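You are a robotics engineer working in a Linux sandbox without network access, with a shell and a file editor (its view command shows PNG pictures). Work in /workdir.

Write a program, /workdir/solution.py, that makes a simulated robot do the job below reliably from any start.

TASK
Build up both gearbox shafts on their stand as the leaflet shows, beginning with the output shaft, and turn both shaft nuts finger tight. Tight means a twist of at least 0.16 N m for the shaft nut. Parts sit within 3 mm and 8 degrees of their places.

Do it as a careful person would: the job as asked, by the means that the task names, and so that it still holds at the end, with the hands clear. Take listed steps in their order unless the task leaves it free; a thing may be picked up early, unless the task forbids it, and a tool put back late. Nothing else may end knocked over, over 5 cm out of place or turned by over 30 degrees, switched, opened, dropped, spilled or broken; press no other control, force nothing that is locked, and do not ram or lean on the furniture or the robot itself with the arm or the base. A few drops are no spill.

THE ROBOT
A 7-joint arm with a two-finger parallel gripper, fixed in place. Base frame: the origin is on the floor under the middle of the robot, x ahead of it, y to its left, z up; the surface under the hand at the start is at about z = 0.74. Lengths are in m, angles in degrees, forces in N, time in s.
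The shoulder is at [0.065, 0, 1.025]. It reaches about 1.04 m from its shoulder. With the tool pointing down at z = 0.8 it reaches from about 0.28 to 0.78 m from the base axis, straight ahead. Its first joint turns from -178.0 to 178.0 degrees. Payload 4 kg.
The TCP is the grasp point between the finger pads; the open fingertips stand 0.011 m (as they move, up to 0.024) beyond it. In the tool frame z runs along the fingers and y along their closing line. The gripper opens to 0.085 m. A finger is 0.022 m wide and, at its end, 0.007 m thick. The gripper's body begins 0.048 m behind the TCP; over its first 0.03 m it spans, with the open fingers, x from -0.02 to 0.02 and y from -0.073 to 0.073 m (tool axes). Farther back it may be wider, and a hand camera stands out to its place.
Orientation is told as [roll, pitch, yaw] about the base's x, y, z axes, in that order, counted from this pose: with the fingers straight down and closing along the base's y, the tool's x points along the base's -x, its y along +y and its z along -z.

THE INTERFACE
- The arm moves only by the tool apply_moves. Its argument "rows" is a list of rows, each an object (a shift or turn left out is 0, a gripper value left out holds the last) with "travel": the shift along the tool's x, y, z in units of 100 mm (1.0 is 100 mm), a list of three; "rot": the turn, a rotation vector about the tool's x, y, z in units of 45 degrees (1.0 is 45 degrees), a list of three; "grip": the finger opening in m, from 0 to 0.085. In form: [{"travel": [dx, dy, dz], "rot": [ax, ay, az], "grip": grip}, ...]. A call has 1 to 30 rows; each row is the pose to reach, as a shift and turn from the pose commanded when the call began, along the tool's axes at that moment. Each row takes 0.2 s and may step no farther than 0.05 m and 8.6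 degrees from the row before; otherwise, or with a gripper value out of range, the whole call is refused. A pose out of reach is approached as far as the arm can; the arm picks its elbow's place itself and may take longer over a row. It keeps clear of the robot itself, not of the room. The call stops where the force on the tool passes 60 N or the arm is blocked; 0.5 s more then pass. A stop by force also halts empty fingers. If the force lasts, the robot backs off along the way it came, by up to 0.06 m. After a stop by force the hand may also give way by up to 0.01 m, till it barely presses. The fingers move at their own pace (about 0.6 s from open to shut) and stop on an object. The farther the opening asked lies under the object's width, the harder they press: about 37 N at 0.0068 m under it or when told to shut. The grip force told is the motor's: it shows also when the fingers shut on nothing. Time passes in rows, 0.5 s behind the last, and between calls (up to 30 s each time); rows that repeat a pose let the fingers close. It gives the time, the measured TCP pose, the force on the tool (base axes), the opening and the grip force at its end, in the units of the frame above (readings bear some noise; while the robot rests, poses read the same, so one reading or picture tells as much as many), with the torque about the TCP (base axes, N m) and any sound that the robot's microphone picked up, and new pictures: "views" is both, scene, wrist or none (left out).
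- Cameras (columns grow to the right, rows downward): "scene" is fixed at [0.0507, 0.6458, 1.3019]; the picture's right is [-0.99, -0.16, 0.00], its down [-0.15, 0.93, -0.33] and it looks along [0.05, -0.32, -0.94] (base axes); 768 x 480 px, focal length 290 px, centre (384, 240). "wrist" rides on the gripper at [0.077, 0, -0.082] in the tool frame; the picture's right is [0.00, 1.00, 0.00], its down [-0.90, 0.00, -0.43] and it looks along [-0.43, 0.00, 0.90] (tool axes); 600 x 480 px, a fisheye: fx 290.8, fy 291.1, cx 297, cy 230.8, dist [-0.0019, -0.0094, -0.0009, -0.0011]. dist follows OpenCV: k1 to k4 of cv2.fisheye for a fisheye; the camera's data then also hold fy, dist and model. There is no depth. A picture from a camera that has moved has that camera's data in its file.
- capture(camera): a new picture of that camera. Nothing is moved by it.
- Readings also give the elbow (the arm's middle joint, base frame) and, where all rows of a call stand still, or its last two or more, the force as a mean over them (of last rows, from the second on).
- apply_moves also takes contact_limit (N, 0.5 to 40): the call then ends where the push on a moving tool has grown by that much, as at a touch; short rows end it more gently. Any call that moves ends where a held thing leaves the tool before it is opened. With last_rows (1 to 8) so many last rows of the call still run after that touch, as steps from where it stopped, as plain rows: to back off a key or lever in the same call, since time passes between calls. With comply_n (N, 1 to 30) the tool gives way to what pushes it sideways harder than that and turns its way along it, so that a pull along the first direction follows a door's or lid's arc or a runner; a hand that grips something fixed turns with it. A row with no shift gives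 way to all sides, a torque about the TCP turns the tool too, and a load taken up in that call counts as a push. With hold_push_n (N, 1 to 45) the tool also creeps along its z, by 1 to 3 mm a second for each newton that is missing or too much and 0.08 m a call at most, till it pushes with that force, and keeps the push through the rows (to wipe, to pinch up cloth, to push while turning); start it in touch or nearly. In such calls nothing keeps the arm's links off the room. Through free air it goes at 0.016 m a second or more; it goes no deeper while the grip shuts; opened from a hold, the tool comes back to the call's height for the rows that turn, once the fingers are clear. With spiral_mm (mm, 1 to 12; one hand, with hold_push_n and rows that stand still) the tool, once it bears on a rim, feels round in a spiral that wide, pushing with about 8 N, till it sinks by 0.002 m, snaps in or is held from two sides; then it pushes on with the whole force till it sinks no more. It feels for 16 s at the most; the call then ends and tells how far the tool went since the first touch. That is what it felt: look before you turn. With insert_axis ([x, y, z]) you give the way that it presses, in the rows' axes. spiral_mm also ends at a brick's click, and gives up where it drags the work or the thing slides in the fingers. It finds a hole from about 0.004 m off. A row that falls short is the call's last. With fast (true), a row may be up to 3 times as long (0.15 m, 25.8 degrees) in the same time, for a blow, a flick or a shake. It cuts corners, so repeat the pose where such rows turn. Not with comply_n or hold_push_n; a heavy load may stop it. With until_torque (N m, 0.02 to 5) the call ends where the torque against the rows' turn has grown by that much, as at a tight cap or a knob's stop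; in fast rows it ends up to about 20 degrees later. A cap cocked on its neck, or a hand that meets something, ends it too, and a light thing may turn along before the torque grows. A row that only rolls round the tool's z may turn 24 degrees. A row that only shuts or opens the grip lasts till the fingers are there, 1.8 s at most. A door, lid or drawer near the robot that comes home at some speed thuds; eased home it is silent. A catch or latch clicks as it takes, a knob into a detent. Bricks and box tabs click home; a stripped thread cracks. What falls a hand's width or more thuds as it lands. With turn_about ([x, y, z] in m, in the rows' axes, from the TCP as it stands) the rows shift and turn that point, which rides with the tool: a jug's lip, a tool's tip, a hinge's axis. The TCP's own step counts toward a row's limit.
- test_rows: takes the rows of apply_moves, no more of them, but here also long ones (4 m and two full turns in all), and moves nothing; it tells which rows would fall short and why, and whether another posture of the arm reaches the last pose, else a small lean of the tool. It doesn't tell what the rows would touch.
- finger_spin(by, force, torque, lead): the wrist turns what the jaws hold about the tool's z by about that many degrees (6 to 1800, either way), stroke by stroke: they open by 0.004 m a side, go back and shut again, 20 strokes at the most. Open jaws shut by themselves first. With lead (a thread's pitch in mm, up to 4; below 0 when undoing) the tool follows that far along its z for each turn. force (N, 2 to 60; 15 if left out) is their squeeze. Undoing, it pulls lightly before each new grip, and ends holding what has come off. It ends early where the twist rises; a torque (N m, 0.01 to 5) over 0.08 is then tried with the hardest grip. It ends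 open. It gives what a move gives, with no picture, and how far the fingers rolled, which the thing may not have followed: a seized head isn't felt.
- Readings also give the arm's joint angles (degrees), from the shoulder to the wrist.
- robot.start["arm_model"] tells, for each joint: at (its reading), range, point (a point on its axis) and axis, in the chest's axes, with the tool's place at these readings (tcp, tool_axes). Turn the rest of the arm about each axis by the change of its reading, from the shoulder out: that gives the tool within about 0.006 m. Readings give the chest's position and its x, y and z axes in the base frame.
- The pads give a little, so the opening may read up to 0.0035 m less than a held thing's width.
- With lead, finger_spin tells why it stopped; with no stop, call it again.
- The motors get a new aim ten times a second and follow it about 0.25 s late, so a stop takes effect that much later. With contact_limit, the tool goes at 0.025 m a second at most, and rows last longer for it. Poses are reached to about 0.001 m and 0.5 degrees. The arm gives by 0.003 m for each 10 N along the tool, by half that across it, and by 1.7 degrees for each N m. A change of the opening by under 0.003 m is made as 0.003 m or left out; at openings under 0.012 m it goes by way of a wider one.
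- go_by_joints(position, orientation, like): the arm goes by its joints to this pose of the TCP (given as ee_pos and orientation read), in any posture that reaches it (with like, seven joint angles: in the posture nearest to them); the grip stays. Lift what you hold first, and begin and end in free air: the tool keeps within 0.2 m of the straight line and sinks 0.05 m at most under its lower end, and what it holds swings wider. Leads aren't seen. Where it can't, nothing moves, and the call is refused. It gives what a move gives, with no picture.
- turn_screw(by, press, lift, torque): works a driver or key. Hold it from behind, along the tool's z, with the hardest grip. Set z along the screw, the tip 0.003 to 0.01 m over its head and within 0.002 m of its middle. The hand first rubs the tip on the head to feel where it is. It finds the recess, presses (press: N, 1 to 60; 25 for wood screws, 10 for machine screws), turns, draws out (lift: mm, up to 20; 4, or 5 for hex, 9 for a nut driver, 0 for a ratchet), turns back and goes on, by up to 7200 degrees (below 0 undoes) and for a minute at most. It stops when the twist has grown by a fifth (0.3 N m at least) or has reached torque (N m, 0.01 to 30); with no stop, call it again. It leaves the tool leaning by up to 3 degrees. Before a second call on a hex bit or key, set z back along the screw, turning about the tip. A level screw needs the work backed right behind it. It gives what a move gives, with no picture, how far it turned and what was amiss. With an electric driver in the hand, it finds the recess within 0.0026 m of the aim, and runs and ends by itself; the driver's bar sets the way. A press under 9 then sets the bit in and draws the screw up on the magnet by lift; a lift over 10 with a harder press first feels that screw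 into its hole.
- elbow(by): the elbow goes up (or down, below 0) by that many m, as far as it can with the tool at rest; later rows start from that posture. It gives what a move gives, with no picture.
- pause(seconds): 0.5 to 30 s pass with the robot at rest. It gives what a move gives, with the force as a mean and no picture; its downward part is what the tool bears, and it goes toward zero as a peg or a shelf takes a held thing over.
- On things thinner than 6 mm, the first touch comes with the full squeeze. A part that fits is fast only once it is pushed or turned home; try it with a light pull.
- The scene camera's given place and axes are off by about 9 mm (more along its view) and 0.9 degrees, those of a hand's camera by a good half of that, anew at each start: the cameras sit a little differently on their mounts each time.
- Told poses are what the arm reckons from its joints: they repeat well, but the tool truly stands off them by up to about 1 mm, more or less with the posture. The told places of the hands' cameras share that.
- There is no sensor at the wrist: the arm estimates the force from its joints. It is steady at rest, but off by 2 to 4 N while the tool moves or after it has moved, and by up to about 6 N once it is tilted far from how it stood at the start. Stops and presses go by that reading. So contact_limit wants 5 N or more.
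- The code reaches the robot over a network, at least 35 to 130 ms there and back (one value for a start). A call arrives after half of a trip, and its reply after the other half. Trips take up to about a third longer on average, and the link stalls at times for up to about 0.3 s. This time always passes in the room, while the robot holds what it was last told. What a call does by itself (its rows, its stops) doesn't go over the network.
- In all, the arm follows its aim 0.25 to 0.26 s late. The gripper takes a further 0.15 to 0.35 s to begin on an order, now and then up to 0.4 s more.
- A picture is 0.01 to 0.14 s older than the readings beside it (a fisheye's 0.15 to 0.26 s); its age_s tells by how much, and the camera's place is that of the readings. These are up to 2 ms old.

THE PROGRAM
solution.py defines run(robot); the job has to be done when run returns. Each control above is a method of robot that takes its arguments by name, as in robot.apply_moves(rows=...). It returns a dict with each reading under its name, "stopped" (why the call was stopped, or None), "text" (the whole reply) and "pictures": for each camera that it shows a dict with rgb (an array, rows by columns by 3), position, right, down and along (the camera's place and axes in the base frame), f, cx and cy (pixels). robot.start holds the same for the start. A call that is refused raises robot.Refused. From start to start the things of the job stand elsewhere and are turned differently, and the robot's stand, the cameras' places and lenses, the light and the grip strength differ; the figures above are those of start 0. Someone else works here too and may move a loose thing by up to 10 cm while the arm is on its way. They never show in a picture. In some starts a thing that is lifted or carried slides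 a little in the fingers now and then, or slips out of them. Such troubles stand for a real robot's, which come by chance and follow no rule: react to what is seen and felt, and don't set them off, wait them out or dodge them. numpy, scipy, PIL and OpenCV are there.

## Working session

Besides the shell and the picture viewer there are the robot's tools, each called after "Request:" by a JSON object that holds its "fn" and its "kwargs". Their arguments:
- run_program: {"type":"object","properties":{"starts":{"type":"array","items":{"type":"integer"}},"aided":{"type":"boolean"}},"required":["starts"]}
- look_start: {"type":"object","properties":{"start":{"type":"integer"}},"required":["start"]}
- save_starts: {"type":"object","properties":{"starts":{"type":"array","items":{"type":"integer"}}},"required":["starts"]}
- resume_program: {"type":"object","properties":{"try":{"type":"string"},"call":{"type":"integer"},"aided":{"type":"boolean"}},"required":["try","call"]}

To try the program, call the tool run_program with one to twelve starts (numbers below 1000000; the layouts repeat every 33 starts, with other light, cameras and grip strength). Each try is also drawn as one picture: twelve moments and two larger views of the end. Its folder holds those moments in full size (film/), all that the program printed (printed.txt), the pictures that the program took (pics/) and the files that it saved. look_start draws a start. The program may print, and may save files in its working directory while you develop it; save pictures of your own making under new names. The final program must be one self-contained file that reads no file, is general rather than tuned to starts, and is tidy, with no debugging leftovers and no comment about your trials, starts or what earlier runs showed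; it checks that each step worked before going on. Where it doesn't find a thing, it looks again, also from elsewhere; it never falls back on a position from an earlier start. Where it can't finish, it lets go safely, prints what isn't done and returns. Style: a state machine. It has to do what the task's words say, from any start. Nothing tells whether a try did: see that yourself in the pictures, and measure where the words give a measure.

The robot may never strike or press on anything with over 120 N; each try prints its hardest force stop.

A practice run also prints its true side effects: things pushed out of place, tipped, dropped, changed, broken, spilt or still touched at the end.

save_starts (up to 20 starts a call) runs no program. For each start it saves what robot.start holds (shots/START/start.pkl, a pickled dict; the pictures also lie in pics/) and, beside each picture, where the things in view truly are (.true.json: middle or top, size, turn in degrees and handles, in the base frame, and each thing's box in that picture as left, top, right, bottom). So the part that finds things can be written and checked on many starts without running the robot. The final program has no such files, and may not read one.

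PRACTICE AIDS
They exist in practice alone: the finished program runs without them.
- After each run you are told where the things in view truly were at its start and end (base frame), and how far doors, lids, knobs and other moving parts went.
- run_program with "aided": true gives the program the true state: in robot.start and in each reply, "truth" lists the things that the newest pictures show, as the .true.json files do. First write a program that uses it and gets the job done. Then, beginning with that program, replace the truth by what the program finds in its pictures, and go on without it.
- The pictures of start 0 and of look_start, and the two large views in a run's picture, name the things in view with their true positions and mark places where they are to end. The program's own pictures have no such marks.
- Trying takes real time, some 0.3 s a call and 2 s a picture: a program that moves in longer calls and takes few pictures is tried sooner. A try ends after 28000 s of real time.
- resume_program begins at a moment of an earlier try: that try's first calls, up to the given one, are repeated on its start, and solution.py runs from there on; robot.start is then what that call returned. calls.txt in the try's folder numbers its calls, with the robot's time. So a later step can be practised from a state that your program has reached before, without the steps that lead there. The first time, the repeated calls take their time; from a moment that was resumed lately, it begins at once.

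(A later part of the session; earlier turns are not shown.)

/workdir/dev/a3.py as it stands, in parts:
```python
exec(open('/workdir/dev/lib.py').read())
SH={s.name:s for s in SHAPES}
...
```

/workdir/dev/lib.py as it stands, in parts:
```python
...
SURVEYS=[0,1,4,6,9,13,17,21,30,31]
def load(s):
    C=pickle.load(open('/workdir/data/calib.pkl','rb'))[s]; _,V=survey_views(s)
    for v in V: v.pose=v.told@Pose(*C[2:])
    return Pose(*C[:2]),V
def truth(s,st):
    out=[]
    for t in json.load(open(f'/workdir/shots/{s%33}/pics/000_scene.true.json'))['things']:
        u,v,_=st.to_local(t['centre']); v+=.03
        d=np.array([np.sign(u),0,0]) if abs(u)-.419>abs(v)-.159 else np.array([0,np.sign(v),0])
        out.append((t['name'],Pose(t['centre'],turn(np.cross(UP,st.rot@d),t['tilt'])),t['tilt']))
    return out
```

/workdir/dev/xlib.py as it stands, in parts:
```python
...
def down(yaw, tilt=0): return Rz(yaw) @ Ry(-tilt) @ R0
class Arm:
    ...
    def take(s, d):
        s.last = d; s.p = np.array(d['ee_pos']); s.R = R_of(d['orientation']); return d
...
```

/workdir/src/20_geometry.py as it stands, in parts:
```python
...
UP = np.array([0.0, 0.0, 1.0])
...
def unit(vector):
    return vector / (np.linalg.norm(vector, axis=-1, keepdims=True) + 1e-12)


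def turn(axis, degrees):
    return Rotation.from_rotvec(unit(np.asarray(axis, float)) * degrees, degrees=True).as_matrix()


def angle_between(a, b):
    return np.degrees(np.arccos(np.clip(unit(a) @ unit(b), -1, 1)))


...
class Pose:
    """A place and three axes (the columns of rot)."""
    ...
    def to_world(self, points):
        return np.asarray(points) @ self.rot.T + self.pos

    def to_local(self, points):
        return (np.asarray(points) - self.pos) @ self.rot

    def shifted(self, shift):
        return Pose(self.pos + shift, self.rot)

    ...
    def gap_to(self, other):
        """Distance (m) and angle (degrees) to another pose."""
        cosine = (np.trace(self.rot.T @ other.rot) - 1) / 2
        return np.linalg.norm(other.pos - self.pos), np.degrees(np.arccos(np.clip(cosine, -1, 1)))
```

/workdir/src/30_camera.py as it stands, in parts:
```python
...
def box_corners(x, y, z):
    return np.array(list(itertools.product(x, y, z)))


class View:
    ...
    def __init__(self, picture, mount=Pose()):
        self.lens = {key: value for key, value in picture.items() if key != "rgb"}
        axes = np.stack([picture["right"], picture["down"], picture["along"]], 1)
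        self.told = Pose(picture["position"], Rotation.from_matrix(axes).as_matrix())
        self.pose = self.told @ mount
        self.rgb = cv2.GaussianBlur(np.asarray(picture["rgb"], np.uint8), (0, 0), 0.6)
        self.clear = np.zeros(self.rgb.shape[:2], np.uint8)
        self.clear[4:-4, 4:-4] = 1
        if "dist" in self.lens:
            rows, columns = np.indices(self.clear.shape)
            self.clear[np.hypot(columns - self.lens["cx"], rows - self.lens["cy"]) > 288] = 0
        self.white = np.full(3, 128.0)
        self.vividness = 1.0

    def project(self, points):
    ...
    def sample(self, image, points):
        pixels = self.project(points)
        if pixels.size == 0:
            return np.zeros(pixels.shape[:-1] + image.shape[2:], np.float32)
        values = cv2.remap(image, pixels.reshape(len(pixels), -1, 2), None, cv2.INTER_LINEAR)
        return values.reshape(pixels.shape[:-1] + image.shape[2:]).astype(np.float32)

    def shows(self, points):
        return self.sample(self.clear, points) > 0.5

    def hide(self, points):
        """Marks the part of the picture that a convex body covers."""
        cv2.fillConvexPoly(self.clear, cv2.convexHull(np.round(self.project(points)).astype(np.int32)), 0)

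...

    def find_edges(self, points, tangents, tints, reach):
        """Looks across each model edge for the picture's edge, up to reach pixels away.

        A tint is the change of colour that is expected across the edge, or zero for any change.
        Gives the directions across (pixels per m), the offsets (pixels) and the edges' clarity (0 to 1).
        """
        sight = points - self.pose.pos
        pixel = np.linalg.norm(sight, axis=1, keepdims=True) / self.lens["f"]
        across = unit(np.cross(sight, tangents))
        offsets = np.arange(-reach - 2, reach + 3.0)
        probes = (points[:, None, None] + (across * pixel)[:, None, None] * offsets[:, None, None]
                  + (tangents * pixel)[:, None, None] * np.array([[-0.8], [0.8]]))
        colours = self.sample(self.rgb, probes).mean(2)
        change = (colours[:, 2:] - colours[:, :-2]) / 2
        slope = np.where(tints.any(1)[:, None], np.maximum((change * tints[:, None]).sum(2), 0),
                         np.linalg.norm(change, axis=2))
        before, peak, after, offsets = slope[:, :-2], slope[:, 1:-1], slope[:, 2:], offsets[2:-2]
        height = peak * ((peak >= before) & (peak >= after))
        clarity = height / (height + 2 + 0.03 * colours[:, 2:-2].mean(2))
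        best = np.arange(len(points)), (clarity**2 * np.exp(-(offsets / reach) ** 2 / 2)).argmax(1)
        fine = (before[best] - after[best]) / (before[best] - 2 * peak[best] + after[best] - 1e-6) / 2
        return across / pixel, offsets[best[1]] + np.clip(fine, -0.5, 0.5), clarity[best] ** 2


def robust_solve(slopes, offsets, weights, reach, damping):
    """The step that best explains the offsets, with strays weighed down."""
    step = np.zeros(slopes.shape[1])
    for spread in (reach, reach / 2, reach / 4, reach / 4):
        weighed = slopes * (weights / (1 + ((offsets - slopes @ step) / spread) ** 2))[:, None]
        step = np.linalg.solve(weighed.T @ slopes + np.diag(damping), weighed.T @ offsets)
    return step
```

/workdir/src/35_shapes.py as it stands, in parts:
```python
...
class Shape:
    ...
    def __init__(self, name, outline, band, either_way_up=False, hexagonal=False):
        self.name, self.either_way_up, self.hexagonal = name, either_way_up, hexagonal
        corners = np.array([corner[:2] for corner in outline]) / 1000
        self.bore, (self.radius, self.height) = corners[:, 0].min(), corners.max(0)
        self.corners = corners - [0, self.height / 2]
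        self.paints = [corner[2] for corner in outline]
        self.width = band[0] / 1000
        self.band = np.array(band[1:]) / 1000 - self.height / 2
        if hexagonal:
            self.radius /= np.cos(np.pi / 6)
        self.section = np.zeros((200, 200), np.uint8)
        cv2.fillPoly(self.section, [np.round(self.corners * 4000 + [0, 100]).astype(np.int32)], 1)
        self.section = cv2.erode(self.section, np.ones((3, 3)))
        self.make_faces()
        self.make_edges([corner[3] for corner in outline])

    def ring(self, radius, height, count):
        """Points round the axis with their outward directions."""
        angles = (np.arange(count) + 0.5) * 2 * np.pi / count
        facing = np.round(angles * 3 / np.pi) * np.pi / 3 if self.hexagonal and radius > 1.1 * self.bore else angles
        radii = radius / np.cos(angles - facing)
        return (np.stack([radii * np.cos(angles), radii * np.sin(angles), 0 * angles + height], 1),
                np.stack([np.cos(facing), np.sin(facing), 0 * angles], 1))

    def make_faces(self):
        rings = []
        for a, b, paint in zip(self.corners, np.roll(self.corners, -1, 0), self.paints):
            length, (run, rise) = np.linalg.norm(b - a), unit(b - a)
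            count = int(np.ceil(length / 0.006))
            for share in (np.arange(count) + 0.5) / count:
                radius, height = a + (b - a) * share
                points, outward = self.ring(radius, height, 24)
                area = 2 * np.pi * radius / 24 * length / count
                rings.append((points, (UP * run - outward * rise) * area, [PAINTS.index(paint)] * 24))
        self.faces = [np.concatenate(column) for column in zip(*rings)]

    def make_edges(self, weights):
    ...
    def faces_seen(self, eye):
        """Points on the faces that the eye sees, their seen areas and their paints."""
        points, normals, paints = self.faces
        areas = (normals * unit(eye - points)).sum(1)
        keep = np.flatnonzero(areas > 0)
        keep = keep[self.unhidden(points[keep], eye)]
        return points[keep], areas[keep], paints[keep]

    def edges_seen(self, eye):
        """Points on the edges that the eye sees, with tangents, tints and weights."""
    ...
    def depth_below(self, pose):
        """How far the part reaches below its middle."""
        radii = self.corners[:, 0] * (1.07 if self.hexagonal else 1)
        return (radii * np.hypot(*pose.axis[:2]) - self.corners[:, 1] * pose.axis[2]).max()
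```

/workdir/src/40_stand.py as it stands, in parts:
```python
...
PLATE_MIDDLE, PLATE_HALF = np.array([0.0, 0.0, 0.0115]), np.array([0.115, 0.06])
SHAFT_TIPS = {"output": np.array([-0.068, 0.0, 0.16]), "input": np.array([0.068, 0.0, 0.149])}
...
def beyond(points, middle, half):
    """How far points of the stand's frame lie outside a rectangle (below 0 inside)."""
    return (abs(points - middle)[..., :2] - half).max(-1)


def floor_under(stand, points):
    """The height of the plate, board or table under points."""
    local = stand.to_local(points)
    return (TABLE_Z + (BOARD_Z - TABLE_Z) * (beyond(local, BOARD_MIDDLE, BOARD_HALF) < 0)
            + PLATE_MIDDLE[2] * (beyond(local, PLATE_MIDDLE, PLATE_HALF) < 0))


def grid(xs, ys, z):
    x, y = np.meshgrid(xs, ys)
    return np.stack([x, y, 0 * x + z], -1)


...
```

View /workdir/pics/m.png

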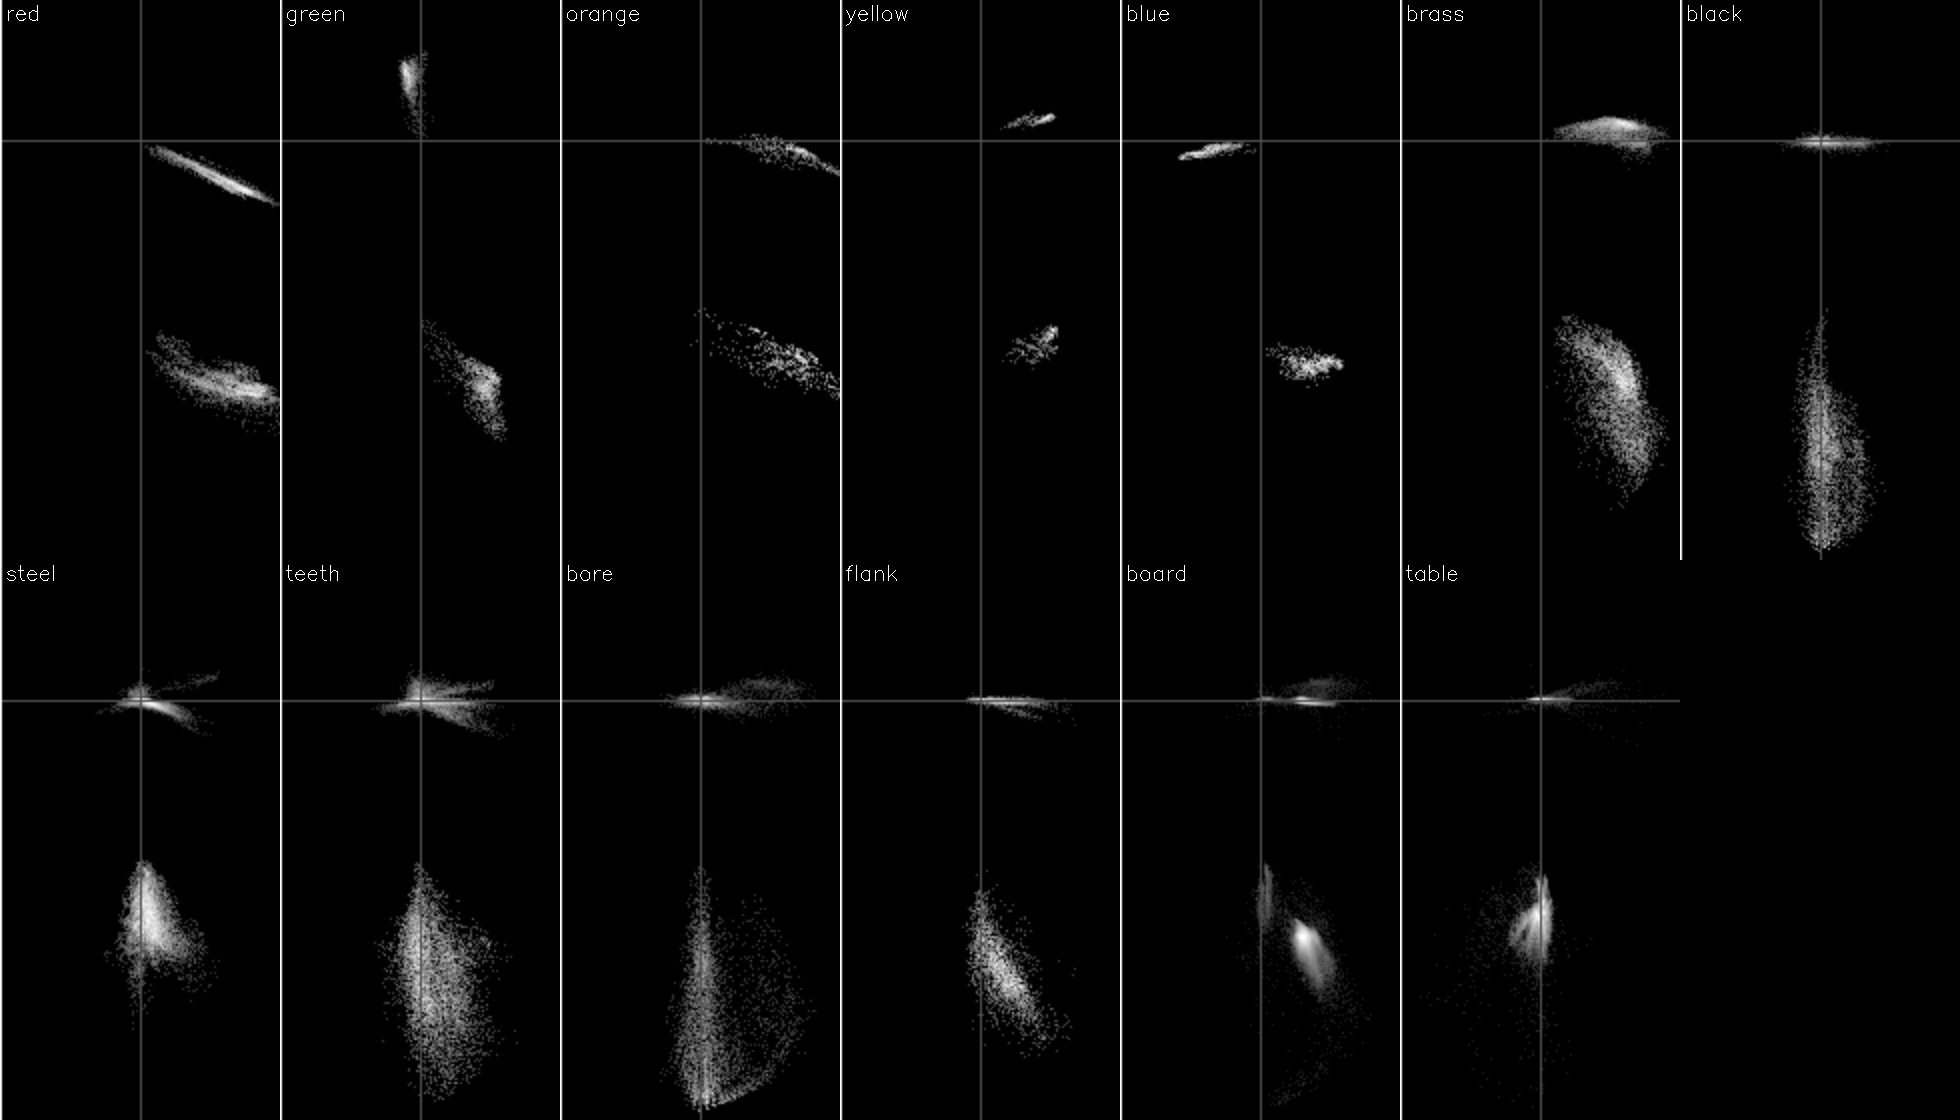

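```bash
cd /workdir; cat > src/25_paints.py <<'EOF'


# ---------------------------------------------------------------- colours

# A colour is (lightness, red over blue, green over both), relative to the board. A paint has
# its usual colour, the way in which that changes from dull to gleaming, and the scatter about it.
PAINTS = {
    "red":        ((0.05, 0.82, -0.40), (0.10, -0.24, 0.11), (0.10, 0.05, 0.03)),
    "green":      ((0.08, -0.12, 0.62), (0.15, 0.02, -0.08), (0.12, 0.05, 0.08)),
    "orange":     ((0.34, 0.92, -0.11), (0.15, -0.25, 0.08), (0.08, 0.10, 0.04)),
    "yellow":     ((0.56, 0.58, 0.20), (0.05, 0.10, 0.04), (0.12, 0.05, 0.03)),
    "blue":       ((0.33, -0.53, -0.13), (0.02, 0.18, 0.04), (0.10, 0.05, 0.025)),
    "brass":      ((0.05, 0.78, 0.13), (0.40, -0.10, 0.03), (0.15, 0.15, 0.06)),
    "zinc":       ((0.35, 0.55, 0.20), (0.25, -0.08, -0.02), (0.12, 0.08, 0.04)),
    "zinc flank": ((-0.3, 0.65, 0.12), (0.35, -0.05, 0.02), (0.15, 0.15, 0.06)),
    "black":      ((-0.9, 0.02, 0.00), (0.45, 0.00, 0.00), (0.15, 0.10, 0.02)),
    "steel":      ((0.36, 0.05, -0.02), (0.00, 0.08, -0.04), (0.27, 0.06, 0.04)),
    "teeth":      ((-0.27, 0.10, -0.02), (0.45, 0.00, 0.00), (0.15, 0.17, 0.07)),
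    "bore":       ((-1.1, 0.06, 0.00), (0.55, 0.00, 0.00), (0.15, 0.16, 0.03)),
    "flank":      ((-0.24, 0.2, -0.01), (0.30, -0.13, 0.00), (0.15, 0.12, 0.025)),
    "board":      ((0.14, 0.44, -0.02), (0.12, -0.04, 0.00), (0.04, 0.03, 0.012)),
    "table":      ((0.40, -0.01, 0.00), (0.22, 0.02, 0.00), (0.10, 0.06, 0.015)),
    "plate":      ((0.00, -0.42, -0.03), (0.05, 0.08, 0.00), (0.10, 0.04, 0.02)),
    "clutter":    ((-0.3, 0.10, 0.00), (0.00, 0.00, 0.00), (0.80, 0.50, 0.20)),
}
BACKGROUND = {"board": 0.55, "table": 0.3, "plate": 0.05, "clutter": 0.1}
BOARD_TINT = np.array([1.28, 1.0, 0.78])


def colour_of(rgb):
    red, green, blue = np.moveaxis(rgb.astype(np.float32), -1, 0)
    light = (red + green + blue) / 3 + 0.15
    return np.stack([np.log(light), (red - blue) / light, (2 * green - red - blue) / light / 3**0.5], -1)


def paint_odds(colours):
    """For each paint, the log odds that a picture's colours are that paint and not the background."""
    chances = {}
    for name, (usual, gleam, scatter) in PAINTS.items():
        whiten = np.linalg.inv(np.linalg.cholesky(np.outer(gleam, gleam) + np.diag(np.square(scatter))))
        off = cv2.transform(colours, np.column_stack([whiten, -whiten @ usual]))
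        spread = cv2.transform(off * off, np.array([[0.2, 0.2, 0.2, 1.0]]))
        chances[name] = float(np.linalg.det(whiten)) / np.square(spread * spread)
    background = sum(share * chances[name] for name, share in BACKGROUND.items())
    return np.array([np.clip(np.log(chance / background), -3, 3) * 40 for chance in chances.values()], np.int8)
EOF
python - <<'EOF'
import re
p='/workdir/src/30_camera.py'; s=open(p).read()
s=s.replace("""        self.white = np.full(3, 128.0)
        self.vividness = 1.0
""","""        self.odds = None
""")
s=s.replace('''    def find_edges(''','''    def read_paints(self, white):
        self.odds = paint_odds(colour_of(self.rgb / white)) * self.clear.astype(np.int8)

    def find_edges(''')
open(p,'w').write(s)
p='/workdir/src/35_shapes.py'; s=open(p).read()
s=s.replace("[PAINTS.index(paint)] * 24","[list(PAINTS).index(paint)] * 24")
s=s.replace("""        self.width = band[0] / 1000
""","""        self.key_paint = next(paint for paint in PAINTS if paint in self.paints)
        self.width = band[0] / 1000
""")
open(p,'w').write(s)
p='/workdir/dev/lib.py'; s=open(p).read()
s=re.sub(r"PAINTS=.*\n","",s)
s=s.replace("""    return Pose(*C[:2]),V""","""    st=Pose(*C[:2])
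    for v in V: hide_shafts(v,st); v.white=white_of(v,st); v.read_paints(v.white)
    return st,V""")
open(p,'w').write(s)
EOF
cat >> src/40_stand.py <<'EOF'


def white_of(view, stand):
    """What a grey as light as the board looks like in a view; None if too little board shows."""
    points = grid(np.arange(-0.4, 0.4, 0.01), np.arange(-0.14, 0.12, 0.01), 0).reshape(-1, 3)
    points = stand.to_world(points[beyond(points, PLATE_MIDDLE, PLATE_HALF) > 0.015])
    points = points[view.shows(points) & (unit(view.pose.pos - points)[:, 2] > 0.5)]
    return np.median(view.sample(view.rgb, points), 0) / BOARD_TINT if len(points) > 150 else None


def hide_shafts(view, stand):
    for tip in SHAFT_TIPS.values():
        view.hide(stand.to_world(tip + box_corners((-0.014, 0.014), (-0.014, 0.014), (0.002, 0.02 - tip[2]))))
        view.hide(stand.to_world(tip * [1, 1, 0] + box_corners((-0.025, 0.025), (-0.025, 0.025), (0.012, 0.02))))
EOF
cat > src/45_finding.py <<'EOF'


# ---------------------------------------------------------------- finding the parts

def likeness(shape, pose, shifts, views):
    """How well the part explains the views' colours at each shift from a pose, and the area that it covers."""
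    total, covered = np.zeros(len(shifts)), 1e-9
    for view in views:
        points, areas, paints = shape.faces_seen(pose.to_local(view.pose.pos))
        _, height, width = view.odds.shape
        pixels = np.round(view.project(pose.to_world(points))).astype(np.int32) @ np.int32([1, width])
        moves = np.round(view.project(pose.pos + shifts) - view.project(pose.pos)).astype(np.int32) @ np.int32([1, width])
        areas = (areas / np.sum((view.pose.pos - pose.pos) ** 2)).astype(np.float32)
        total += areas @ view.odds.take((paints * height * width + pixels)[:, None] + moves, mode="clip") / 40
        covered += areas @ view.clear.take(pixels, mode="clip")
    return total, covered


def best_match(shape, poses, shifts, views, count=1):
    """The few poses that explain the views best, each at its best shift."""
    totals = np.array([likeness(shape, pose, shifts, views)[0] for pose in poses])
    return [poses[i].shifted(shifts[totals[i].argmax()]) for i in np.argsort(-totals.max(1))[:count]]


def leeway(frame, shift, tilt):
    """The motions left to a fit: so many mm along and degrees about the axes of a frame."""
    return np.kron(np.eye(2), frame) * np.concatenate([np.divide(shift, 1000), np.radians(tilt)])


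def fit_edges(shape, pose, views, motions, reaches=(4, 3, 2, 2)):
    """Moves a pose till the part's edges lie on those in the views; also gives the share that do."""
    gone = np.zeros(6)
    for reach in reaches:
        found = []
        for view in views:
            points, tangents, tints, weights = shape.edges_seen(pose.to_local(view.pose.pos))
            points = pose.to_world(points)
            across, offsets, clarity = view.find_edges(points, tangents @ pose.rot.T, tints, reach)
            slopes = np.hstack([across, np.cross(points - pose.pos, across)]) @ motions
            found.append((slopes, offsets, clarity, weights * view.shows(points)))
        slopes, offsets, clarity, weights = (np.concatenate(column) for column in zip(*found))
        step = robust_solve(slopes, offsets, clarity * weights, reach, np.ones(6), gone)
        gone += step
        pose = Pose(pose.pos + motions[:3] @ step, cv2.Rodrigues(motions[3:] @ step)[0] @ pose.rot)
    return pose, weights @ (clarity / (1 + (offsets - slopes @ step) ** 2)) / (weights.sum() + 1e-9)


def tilt_of(pose):
    return angle_between(pose.axis, UP)


def resting(shape, pos, rot, floor):
    pose = Pose(pos, rot)
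    return pose.shifted(UP * (floor + shape.depth_below(pose) - pos[2]))


def resting_poses(shape, spot, stand):
    """The ways in which a part may lie about a spot: flat, leaning or on its side."""
    floors = set(floor_under(stand, spot + box_corners((-0.02, 0.02), (-0.02, 0.02), [0])))
    lowest = floor_under(stand, spot + box_corners((-0.045, 0.045), (-0.045, 0.045), [0])).min()
    leans = [(0, 0, floor) for floor in floors]
    leans += [(tilt, way, lowest) for tilt in (22, 42) for way in range(0, 360, 45)]
    leans += [(90, way, floor) for way in range(0, 180 if shape.either_way_up else 360, 20) for floor in floors]
    return [resting(shape, spot, stand.rot @ turn(UP, way) @ turn([0, 1, 0], tilt) @ turn(UP, spin), floor)
            for tilt, way, floor in leans for spin in ((0, 20, 40) if shape.hexagonal else [0])]


def disc(radius, spacing):
    steps = np.arange(-round(radius / spacing), round(radius / spacing) + 1) * spacing
    points = grid(steps, steps, 0).reshape(-1, 3)
    return points[np.linalg.norm(points, axis=1) < radius + spacing / 2]


class Part:
    """A part as the views show it, fitted from a first guess at its pose."""

    def __init__(self, shape, guess, views, stand):
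        pose, support = fit_edges(shape, guess, views, leeway(np.eye(3), (4, 4, 3), (15, 15, 15)))
        level = turn(np.cross(pose.axis, UP), tilt_of(pose) - 90 * round(tilt_of(pose) / 90)) @ pose.rot
        for floor in set(floor_under(stand, pose.pos + disc(0.005, 0.005))):
            settled = resting(shape, pose.pos, level, floor)
            distance, angle = settled.gap_to(pose)
            if distance < 0.003 and angle < 8 and not (shape.hexagonal and tilt_of(settled) > 45):
                pose, support = fit_edges(shape, settled, views, leeway(np.eye(3), (3, 3, 0.1), (0, 0, 15)), (2, 2))
        total, covered = likeness(shape, pose, np.zeros((1, 3)), views)
        self.shape, self.pose, self.support = shape, pose, support
        self.quality = total[0] / covered
        self.score = total[0] / sum(np.sum((view.pose.pos - pose.pos) ** 2) ** -1 for view in views) * 1e4

    def overlaps(self, pos, radius):
        return np.linalg.norm((self.pose.pos - pos)[:2]) < 0.75 * (self.shape.radius + radius)


def likely_spots(shape, views, points):
    """The places on a grid of 3 mm where the views show much of a part's telltale paint."""
    found, weight = 0, 1e-9
    for view in views:
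        nearness = view.shows(points) * unit(view.pose.pos - points)[..., 2] ** 6
        painted = (view.odds[list(PAINTS).index(shape.key_paint)] > 60).astype(np.float32)
        found, weight = found + nearness * view.sample(painted, points), weight + nearness
    size = 2 * round(shape.radius / 0.003 + 1) + 1
    area = cv2.filter2D(found / (weight + 0.02) * 0.003**2, -1, cv2.getStructuringElement(cv2.MORPH_ELLIPSE, (size, size)))
    area = cv2.GaussianBlur(area, (0, 0), 2)
    return points[(area >= cv2.dilate(area, np.ones((9, 9)))) & (area > 70e-6)]


def find_parts(views, stand, points):
    """The loose parts that the views show over a grid of places."""
    candidates = []
    for shape in SHAPES:
        for spot in likely_spots(shape, views, points):
            near = [view for view in views if view.shows(spot + disc(0.02, 0.01)).mean() > 0.7]
            near = sorted(near, key=lambda view: np.linalg.norm(view.pose.pos - spot))[:3]
            if not near: continue
            for guess in best_match(shape, resting_poses(shape, spot, stand), disc(0.018, 0.003), near, count=3):
                guess, = best_match(shape, [guess], disc(0.003, 0.001), near)
                candidates.append(Part(shape, guess, near, stand))
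    return candidates
EOF
python - <<'EOF'
p='/workdir/src/30_camera.py'; s=open(p).read()
s=s.replace('''def robust_solve(slopes, offsets, weights, reach, damping):
    """The step that best explains the offsets, with strays weighed down."""''','''def robust_solve(slopes, offsets, weights, reach, stiffness, gone=0.0):
    """The step that best explains the offsets, with strays weighed down and a spring on the way gone."""''')
s=s.replace("np.diag(damping), weighed.T @ offsets)","np.diag(stiffness), weighed.T @ offsets - np.multiply(stiffness, gone))")
open(p,'w').write(s)
EOF
cat >> dev/lib.py <<'EOF'
def crop(v,pos,parts=(),n=160,size=0.1,label=''):
    c=v.project(pos); k=size*290/np.linalg.norm(v.pose.pos-pos)/n
    im=cv2.warpAffine(v.rgb,np.float32([[k,0,c[0]-n/2*k],[0,k,c[1]-n/2*k]]),(n,n),flags=cv2.INTER_CUBIC|cv2.WARP_INVERSE_MAP)
    for (sh,p),col in zip(parts,[(0,255,255),(255,0,255),(255,255,255)]):
        for q in (v.project(p.to_world(sh.edges_seen(p.to_local(v.pose.pos))[0]))-c)/k+n/2: cv2.circle(im,(int(q[0]*16),int(q[1]*16)),10,col,-1,cv2.LINE_AA,4)
    cv2.putText(im,label,(2,12),0,.4,(255,255,255)); return im
def sheet(tiles,cols,f='m.png'):
    tiles=tiles+[tiles[0]*0]*(-len(tiles)%cols)
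    cv2.imwrite('/workdir/pics/'+f,np.vstack([np.hstack(tiles[i:i+cols]) for i in range(0,len(tiles),cols)])[:,:,::-1])
SH={s.name:s for s in SHAPES}
short=lambda n:{'ball':'brg','needle':'bush','shaft':'nut','synchro':'hub'}.get(n.split()[0],n.split()[0])
EOF
cat > dev/a4.py <<'EOF'
exec(open('/workdir/dev/lib.py').read())
tiles=[]
for s in map(int,sys.argv[1:]):
    t=time.time(); st,V=load(s); t1=time.time()
    C=find_parts(V,st,st.to_world(grid(np.arange(-.55,.55,.003),np.arange(-.26,.26,.003),.013)))
    print('start',s,len(C),'%.1f %.1f'%(t1-t,time.time()-t1)); T=truth(s,st); acc=[]
    for c in sorted(C,key=lambda c:-c.score*c.support):
        o=[a for a in acc if a.overlaps(c.pose.pos,c.shape.radius)]
        if not o: acc.append(c); c.alt=[]
        elif c.shape not in [o[0].shape]+[x.shape for x in o[0].alt]: o[0].alt.append(c)
    f=lambda c:'%-6s %5.1f q%.2f e%.2f'%(short(c.shape.name),c.score,c.quality,c.support)
    for c in acc[:24]:
        n,p,ti=min(T,key=lambda t:np.linalg.norm(t[1].pos-c.pose.pos)); d=c.pose.pos-p.pos
        print(f(c),'tilt %2.0f'%tilt_of(c.pose),('%s %2d %.1f'%('ok' if n==c.shape.name else 'WRONG '+n,ti,np.linalg.norm(d)*1e3)) if np.linalg.norm(d)<.02 else st.to_local(c.pose.pos).round(2),'|',*[f(x) for x in c.alt[:1]])
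        v=min([v for v in V if v.shows(c.pose.pos+disc(.02,.01)).mean()>.7] or V,key=lambda v:np.linalg.norm(v.pose.pos-c.pose.pos))
        tiles.append(crop(v,c.pose.pos,[(c.shape,c.pose)],label=short(c.shape.name)))
sheet(tiles,12)
EOF
python dev/a4.py 0 31
```

```text
start 0 375 0.3 7.8
green   87.8 q1.89 e0.56 tilt  0 ok  0 0.7 | spacer  15.8 q1.75 e0.36
orange  63.2 q1.75 e0.62 tilt  0 ok  0 0.7 | spacer  13.6 q1.64 e0.46
brg     51.7 q2.86 e0.61 tilt  0 ok  0 0.5 | red     45.1 q2.58 e0.45
brg     49.8 q2.68 e0.63 tilt  0 ok  0 1.0 | red     42.2 q2.31 e0.47
brg     50.2 q2.71 e0.60 tilt  0 ok  0 1.4 | red     45.6 q2.46 e0.46
brg     46.3 q2.48 e0.61 tilt  0 ok  0 0.9 | red     39.0 q2.12 e0.45
red     47.2 q2.75 e0.59 tilt  0 ok  0 1.6 | brg     46.4 q2.65 e0.50
blue    53.7 q2.32 e0.51 tilt  0 ok  0 0.9 | hub     10.7 q0.41 e0.49
hub     40.7 q1.59 e0.62 tilt  0 ok  0 0.6 | spacer   9.6 q1.14 e0.34
baulk   33.0 q2.77 e0.59 tilt  0 ok  0 0.9 | nut      2.8 q0.40 e0.36
baulk   31.5 q2.75 e0.61 tilt  0 ok  0 0.9 | bush     6.4 q0.51 e0.31
spacer  26.3 q2.76 e0.54 tilt 38 ok 32 0.8 |
bush    20.9 q1.97 e0.63 tilt  0 ok  0 0.8 | nut      8.3 q1.37 e0.38
bush    21.0 q2.20 e0.59 tilt  9 ok  0 2.4 | nut      8.4 q1.27 e0.36
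yellow  22.8 q1.79 e0.53 tilt  0 ok  0 0.4 | bush    12.3 q1.27 e0.50
spacer  23.2 q2.54 e0.41 tilt 49 ok  0 2.0 | hub      8.4 q0.58 e0.24
nut     13.4 q2.20 e0.66 tilt  0 [ 0.36 -0.12  0.01] | bush     4.1 q0.30 e0.21
nut     12.8 q1.94 e0.57 tilt 36 [ 0.43 -0.13  0.  ] | bush    12.0 q0.92 e0.21
spacer  25.4 q2.95 e0.19 tilt 45 [ 0.   -0.28  0.  ] | hub     35.0 q1.70 e0.13
baulk    6.9 q1.29 e0.68 tilt 35 [ 0.46 -0.28  0.01] | yellow   1.3 q0.16 e0.21
hub     24.1 q0.90 e0.14 tilt 26 [ 0.25 -0.25  0.01] | spacer  13.5 q1.86 e0.15
spacer  11.8 q1.44 e0.24 tilt 56 [0.1 0.2 0. ] | hub     30.8 q1.15 e0.09
spacer  10.4 q1.32 e0.24 tilt 40 [ 0.43 -0.09 -0.  ] | hub     13.5 q0.91 e0.09
spacer  10.4 q1.22 e0.18 tilt 40 [ 0.43 -0.02 -0.  ] | hub      8.8 q0.49 e0.08
start 31 408 0.4 8.7
green   78.7 q1.62 e0.50 tilt  0 ok  0 2.0 | spacer  14.7 q1.63 e0.35
orange  51.7 q1.45 e0.57 tilt  0 ok  0 1.9 | spacer   7.1 q0.75 e0.35
brg     47.1 q2.53 e0.63 tilt  0 ok  0 2.3 | red     40.1 q2.17 e0.45
brg     45.0 q2.41 e0.61 tilt  0 ok  0 1.4 | red     28.9 q1.56 e0.35
brg     44.9 q2.48 e0.60 tilt  0 ok  0 1.6 | red     42.5 q2.34 e0.47
blue    53.1 q2.35 e0.51 tilt  0 ok  0 1.5 | spacer   9.2 q1.12 e0.32
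brg     44.3 q2.45 e0.52 tilt 23 WRONG red ringed pinion 26 3.6 | red     46.1 q2.49 e0.49
baulk   31.3 q2.69 e0.63 tilt  0 ok  0 1.7 | nut      5.6 q1.04 e0.31
brg     44.5 q2.50 e0.43 tilt 20 ok 21 1.4 | red     39.9 q2.23 e0.33
baulk   31.1 q2.59 e0.56 tilt  0 ok  0 2.2 | bush     7.7 q0.64 e0.31
hub     24.8 q1.19 e0.60 tilt 28 ok 25 2.7 | spacer  15.3 q2.00 e0.37
spacer  23.0 q2.54 e0.60 tilt 29 ok 27 2.1 | hub     13.7 q0.87 e0.21
spacer  20.6 q2.30 e0.60 tilt 43 ok 40 1.8 | hub     14.1 q1.02 e0.19
yellow  22.4 q1.76 e0.51 tilt  0 ok  0 1.5 | nut     10.4 q1.56 e0.45
nut     14.9 q2.30 e0.68 tilt  0 [ 0.17 -0.01  0.01] | bush     8.2 q0.68 e0.34
bush    16.6 q1.65 e0.59 tilt  0 ok  0 0.7 | hub     13.6 q0.89 e0.27
bush    15.5 q1.92 e0.63 tilt  0 ok  0 1.2 | nut      9.4 q1.44 e0.37
nut     12.8 q2.17 e0.65 tilt  0 [ 0.25 -0.02  0.01] | bush     6.8 q0.57 e0.19
spacer  13.9 q2.22 e0.38 tilt 101 [ 0.17 -0.19  0.02] |
spacer  16.1 q1.91 e0.31 tilt 34 [-0.37 -0.2   0.01] | yellow  16.6 q1.79 e0.18
spacer   9.3 q1.76 e0.45 tilt 102 [-0.25 -0.2   0.  ] | hub      7.9 q0.66 e0.32
hub     25.6 q1.17 e0.10 tilt 43 [ 0.27 -0.28  0.01] | spacer  12.1 q1.52 e0.11
hub      9.3 q0.70 e0.27 tilt 81 [0.05 0.22 0.02] | spacer   7.8 q1.12 e0.31
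hub     18.3 q0.69 e0.14 tilt 50 [ 0.05 -0.28  0.01] | spacer   7.6 q0.86 e0.19
```

View /workdir/pics/m.png

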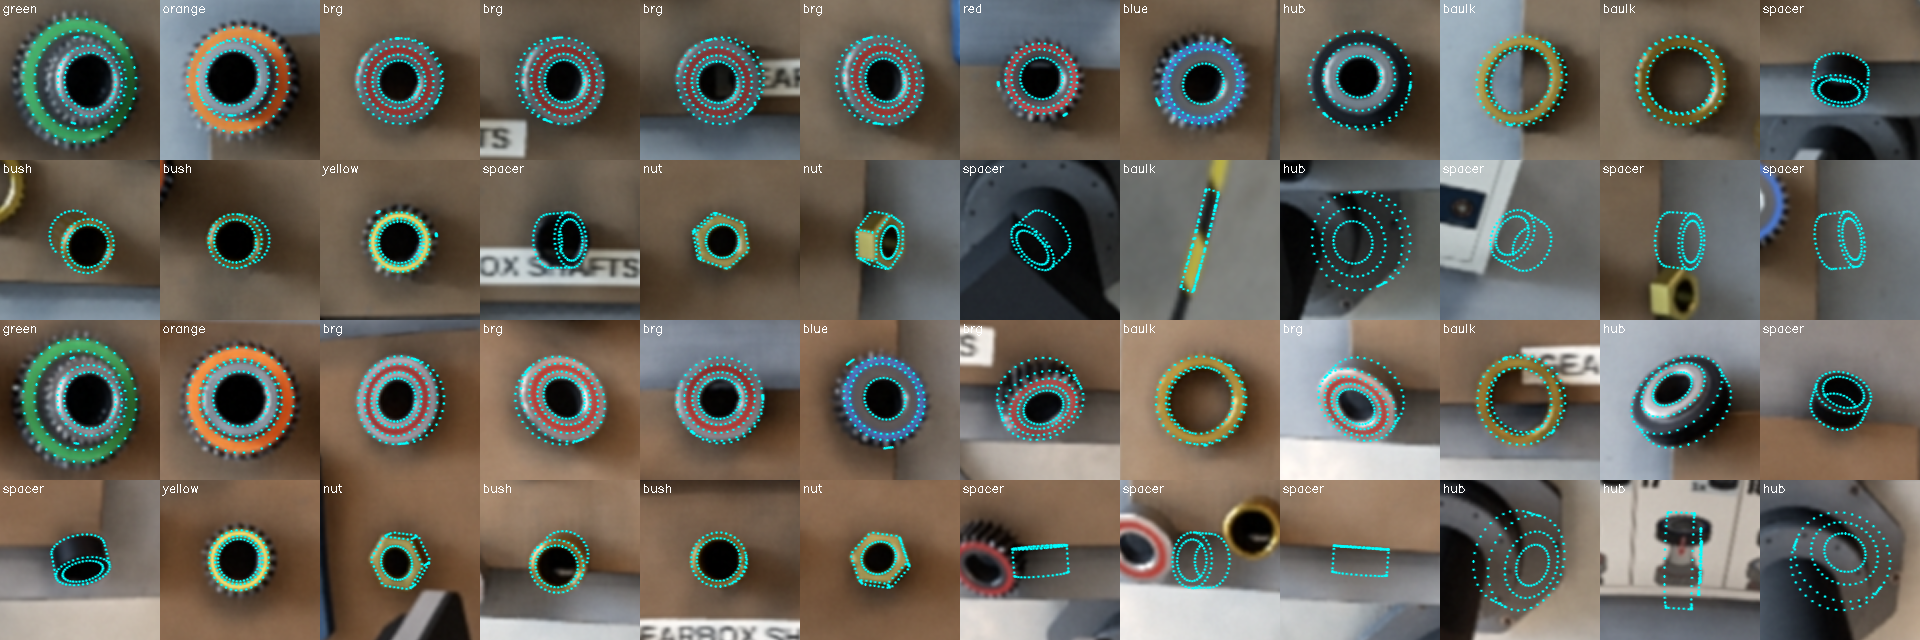

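```bash
cd /workdir; python - <<'EOF'
p='/workdir/src/25_paints.py'; s=open(p).read()
s=s.replace('''    "plate": ''','''    "dim board":  ((-0.2, 0.50, -0.02), (0.20, -0.03, 0.00), (0.06, 0.06, 0.015)),
    "dim table":  ((-0.1, 0.02, 0.00), (0.22, 0.00, 0.00), (0.08, 0.09, 0.015)),
    "plate": ''')
s=s.replace('BACKGROUND = {"board": 0.55, "table": 0.3, "plate": 0.05, "clutter": 0.1}','BACKGROUND = {"board": 0.4, "table": 0.22, "dim board": 0.12, "dim table": 0.12, "plate": 0.04, "clutter": 0.1}')
s=s.replace('((-0.9, 0.02, 0.00), (0.45,','((-1.0, 0.02, 0.00), (0.45,')
open(p,'w').write(s)
p='/workdir/src/45_finding.py'; s=open(p).read()
a=s.index('def resting_poses'); b=s.index('def disc')
s=s[:a]+'''def resting_poses(shape, spot, stand):
    """The ways in which a part may lie about a spot, in three groups: flat, leaning and on its side."""
    floors = set(floor_under(stand, spot + disc(0.03, 0.01)))
    groups = ([(0, 0, floor) for floor in floors],
              [(tilt, way, min(floors)) for tilt in (22, 42) for way in range(0, 360, 45)],
              [(90, way, floor) for way in range(0, 180 if shape.either_way_up else 360, 20) for floor in floors])
    return [[resting(shape, spot, stand.rot @ turn(UP, way) @ turn([0, 1, 0], tilt) @ turn(UP, spin), floor)
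             for tilt, way, floor in group for spin in ((0, 20, 40) if shape.hexagonal else [0])] for group in groups]


def is_borne(shape, pose, stand):
    """Whether the table, board and plate alone would keep a part in a pose."""
    points = pose.to_world(shape.hull)
    gaps = points[:, 2] - floor_under(stand, points)
    near_edge = np.ptp(floor_under(stand, points[:, None] + disc(0.003, 0.003)), axis=1) > 0
    touching = (points - pose.pos)[(gaps < 0.003) | (near_edge & (gaps < 0.015))]
    return (len(touching) > 0 and gaps[~near_edge].min() > -0.003
            and all((touching @ turn(UP, way)[:, 0]).max() > -0.003 for way in range(0, 360, 45)))


def shows_teeth(shape, pose, views):
    """Whether the brightness ripples along a part's upper rim."""
    rim = pose.to_world(shape.ring(shape.radius - 0.002, shape.height / 2, 128)[0])
    ripples = []
    for view in views:
        light = np.log(view.sample(view.rgb, rim).mean(1) + 20)
        ripples.append(np.linalg.norm(np.fft.rfft(light)[18:27]) / 64)
    return np.mean(ripples)


'''+s[b:]
s=s.replace('''        self.score = total[0] / sum(np.sum((view.pose.pos - pose.pos) ** 2) ** -1 for view in views) * 1e4
''','''        self.score = total[0] / sum(np.sum((view.pose.pos - pose.pos) ** 2) ** -1 for view in views) * 1e4
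        self.borne = is_borne(shape, pose, stand)
        if not self.borne:
            self.score *= 0.75
        self.teeth = shows_teeth(shape, pose, views)
        if shape.key_paint == "red" and (self.teeth > 0.07) != ("teeth" in shape.paints):
            self.score *= 0.6
''')
s=s.replace('''            for guess in best_match(shape, resting_poses(shape, spot, stand), disc(0.018, 0.003), near, count=3):
''','''            for poses in resting_poses(shape, spot, stand):
                guess, = best_match(shape, poses, disc(0.018, 0.003), near)
''')
open(p,'w').write(s)
p='/workdir/src/35_shapes.py'; s=open(p).read()
s=s.replace('''        self.make_edges([corner[3] for corner in outline])
''','''        self.make_edges([corner[3] for corner in outline])
        self.hull = np.vstack([self.faces[0]] + [self.ring(*corner, 24)[0] for corner in self.corners])
''')
open(p,'w').write(s)
EOF
cat > dev/a4.py <<'EOF'
exec(open('/workdir/dev/lib.py').read())
tiles=[]; S={}; FP=[]
for s in list(map(int,sys.argv[1:])) or SURVEYS:
    t=time.time(); st,V=load(s); t1=time.time()
    C=find_parts(V,st,st.to_world(grid(np.arange(-.55,.55,.003),np.arange(-.24,.26,.003),.013)))
    T=truth(s,st); acc=[]
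    for c in sorted(C,key=lambda c:-c.score*c.support):
        o=[a for a in acc if a.overlaps(c.pose.pos,c.shape.radius)]
        if not o: acc.append(c); c.alt=[]
        elif c.shape not in [o[0].shape]+[x.shape for x in o[0].alt]: o[0].alt.append(c)
    f=lambda c:'%-6s %5.1f q%.2f e%.2f'%(short(c.shape.name),c.score,c.quality,c.support)
    E=np.array([min([c.pose.pos-p.pos for c in acc],key=np.linalg.norm) for n,p,ti in T]); m=np.median(E,0)
    print('start',s,len(C),'%.1f'%(time.time()-t1),(m*1e3).round(1),'max',np.linalg.norm(E-m,axis=1).max().round(4)); nuts=0
    for c in acc[:24]:
        n,p,ti=min(T,key=lambda t:np.linalg.norm(t[1].pos-c.pose.pos)); d=np.linalg.norm(c.pose.pos-p.pos-m)
        real=d<.02
        if not real and c.shape is NUT and nuts<2: real=True; nuts+=1; n=NUT.name; ti=tilt_of(c.pose); d=0
        if not real: FP.append((round(c.score*c.support,1),s,f(c),st.to_local(c.pose.pos).round(2).tolist())); continue
        S.setdefault(n,[]).append((c.score*c.support,c.quality,c.support,c.teeth,c.alt[0].score*c.alt[0].support/c.score/c.support if c.alt else 0))
        if n!=c.shape.name or d>.002 or abs(ti-tilt_of(c.pose))>4 or not c.borne or (n==NUT.name and ti>1):
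            print('  ',f(c),n if n!=c.shape.name else '','tilt %2.0f'%tilt_of(c.pose),'%2d %.1f'%(ti,d*1e3),c.borne)
            v=min([v for v in V if v.shows(c.pose.pos+disc(.02,.01)).mean()>.7] or V,key=lambda v:np.linalg.norm(v.pose.pos-c.pose.pos))
            tiles.append(crop(v,c.pose.pos,[(c.shape,c.pose)],label='%d '%s+short(c.shape.name)))
for n,x in S.items(): print('%-7s'%short(n),len(x),np.min(x,0).round(2),np.max(x,0).round(2))
for x in sorted(FP)[::-1][:12]: print(x)
sheet(tiles,12)
EOF
python dev/a4.py
```

```text
start 0 333 7.8 [0.6 0.4 0. ] max 0.001
   spacer  24.4 q2.57 e0.54  tilt 38 32 0.5 True
   nut     12.5 q1.85 e0.48  tilt 35 34 0.0 True
start 1 306 6.9 [-0.1  0.8  0.1] max 0.0337
start 4 267 6.3 [ 0.5  0.4 -0.2] max 0.0064
   orange  66.8 q1.83 e0.55  tilt 19 20 2.2 True
   spacer  18.7 q2.27 e0.52  tilt 38 33 1.9 True
   nut      9.7 q2.01 e0.39 needle bush tilt 85 90 6.4 True
start 6 318 7.8 [ 0.3 -0.4  0.1] max 0.0021
   spacer  20.7 q2.36 e0.57  tilt 40 36 1.0 True
   nut     12.1 q1.89 e0.52  tilt 40 40 0.0 True
   yellow  15.9 q1.13 e0.39  tilt 20 23 2.1 True
start 9 351 8.4 [-0.1  0.1 -0. ] max 0.005
   orange  32.6 q1.02 e0.41  tilt 24 26 2.4 True
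   spacer  23.6 q2.68 e0.56  tilt 27 22 0.8 True
   nut      7.5 q1.16 e0.39 needle bush tilt 42 90 5.0 True
start 13 288 7.0 [ 0.6  1.  -0. ] max 0.0022
   yellow  23.5 q1.73 e0.39  tilt 20 22 2.2 True
start 17 345 8.4 [ 0.5 -0.  -0. ] max 0.0088
   orange  37.4 q1.32 e0.44  tilt 27 27 2.4 True
   bush     9.7 q0.77 e0.30  tilt 90 90 8.8 True
start 21 318 7.4 [0.4 0.1 0.2] max 0.002
   hub     29.4 q1.20 e0.74  tilt 24 22 2.0 True
   green   41.0 q1.25 e0.43  tilt 18 18 1.3 False
start 30 303 7.5 [-0.6  0.2  0.1] max 0.0069
   green   52.9 q1.59 e0.51  tilt 22 21 0.8 False
   spacer  12.7 q1.65 e0.54  tilt 11  0 0.4 True
   bush     9.1 q1.15 e0.36  tilt 56 90 6.9 False
start 31 339 8.2 [-1.5 -0.2  0.1] max 0.0017
   spacer  20.6 q2.33 e0.60  tilt 32 27 1.0 True
green   10 [17.45  1.25  0.43  0.02  0.07] [43.98  1.78  0.59  0.05  0.17]
orange  10 [13.39  1.02  0.41  0.01  0.05] [47.79  1.99  0.68  0.05  0.18]
brg     40 [15.08  2.1   0.4   0.    0.21] [33.13  2.84  0.68  0.02  0.37]
red     10 [12.24  2.26  0.42  0.06  0.31] [30.17  2.74  0.63  0.3   0.83]
blue    10 [17.61  1.66  0.38  0.08  0.06] [26.72  2.34  0.61  0.29  0.35]
hub     10 [12.89  0.97  0.59  0.01  0.08] [25.97  1.51  0.74  0.02  0.28]
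baulk   20 [16.4   2.17  0.54  0.01  0.01] [24.75  2.95  0.71  0.05  0.21]
spacer  20 [ 5.13  1.35  0.48  0.01 -0.48] [13.32  2.68  0.69  0.02  0.34]
bush    19 [2.91 0.74 0.3  0.   0.1 ] [12.88  2.08  0.72  0.02  0.91]
yellow  10 [6.13 1.13 0.36 0.03 0.24] [14.22  2.06  0.54  0.12  0.49]
nut     20 [4.99 1.59 0.48 0.01 0.04] [10.24  2.4   0.76  0.06  0.3 ]
(np.float64(4.9), 4, 'spacer  11.1 q2.08 e0.44', [-0.36, 0.14, 0.01])
(np.float64(4.5), 1, 'red     11.0 q1.03 e0.41', [-0.06, 0.24, 0.01])
(np.float64(4.4), 0, 'spacer  22.1 q2.39 e0.20', [-0.0, -0.26, 0.0])
(np.float64(4.1), 1, 'orange  16.2 q0.53 e0.25', [-0.44, -0.17, 0.02])
(np.float64(4.0), 21, 'spacer  13.7 q2.04 e0.29', [-0.39, 0.14, 0.0])
(np.float64(3.8), 21, 'spacer  11.6 q1.59 e0.33', [0.37, 0.14, 0.01])
(np.float64(3.6), 1, 'brg     15.7 q0.90 e0.23', [-0.0, 0.25, 0.01])
(np.float64(3.1), 6, 'hub     21.2 q1.27 e0.14', [-0.03, -0.26, 0.02])
(np.float64(3.1), 1, 'hub     21.7 q1.03 e0.14', [-0.02, -0.26, 0.02])
(np.float64(2.7), 21, 'hub     19.1 q0.92 e0.14', [-0.0, -0.26, 0.02])
(np.float64(2.5), 1, 'spacer  10.3 q1.13 e0.25', [-0.28, 0.14, 0.0])
(np.float64(2.5), 1, 'brg     14.1 q0.89 e0.18', [-0.12, 0.25, 0.01])
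```

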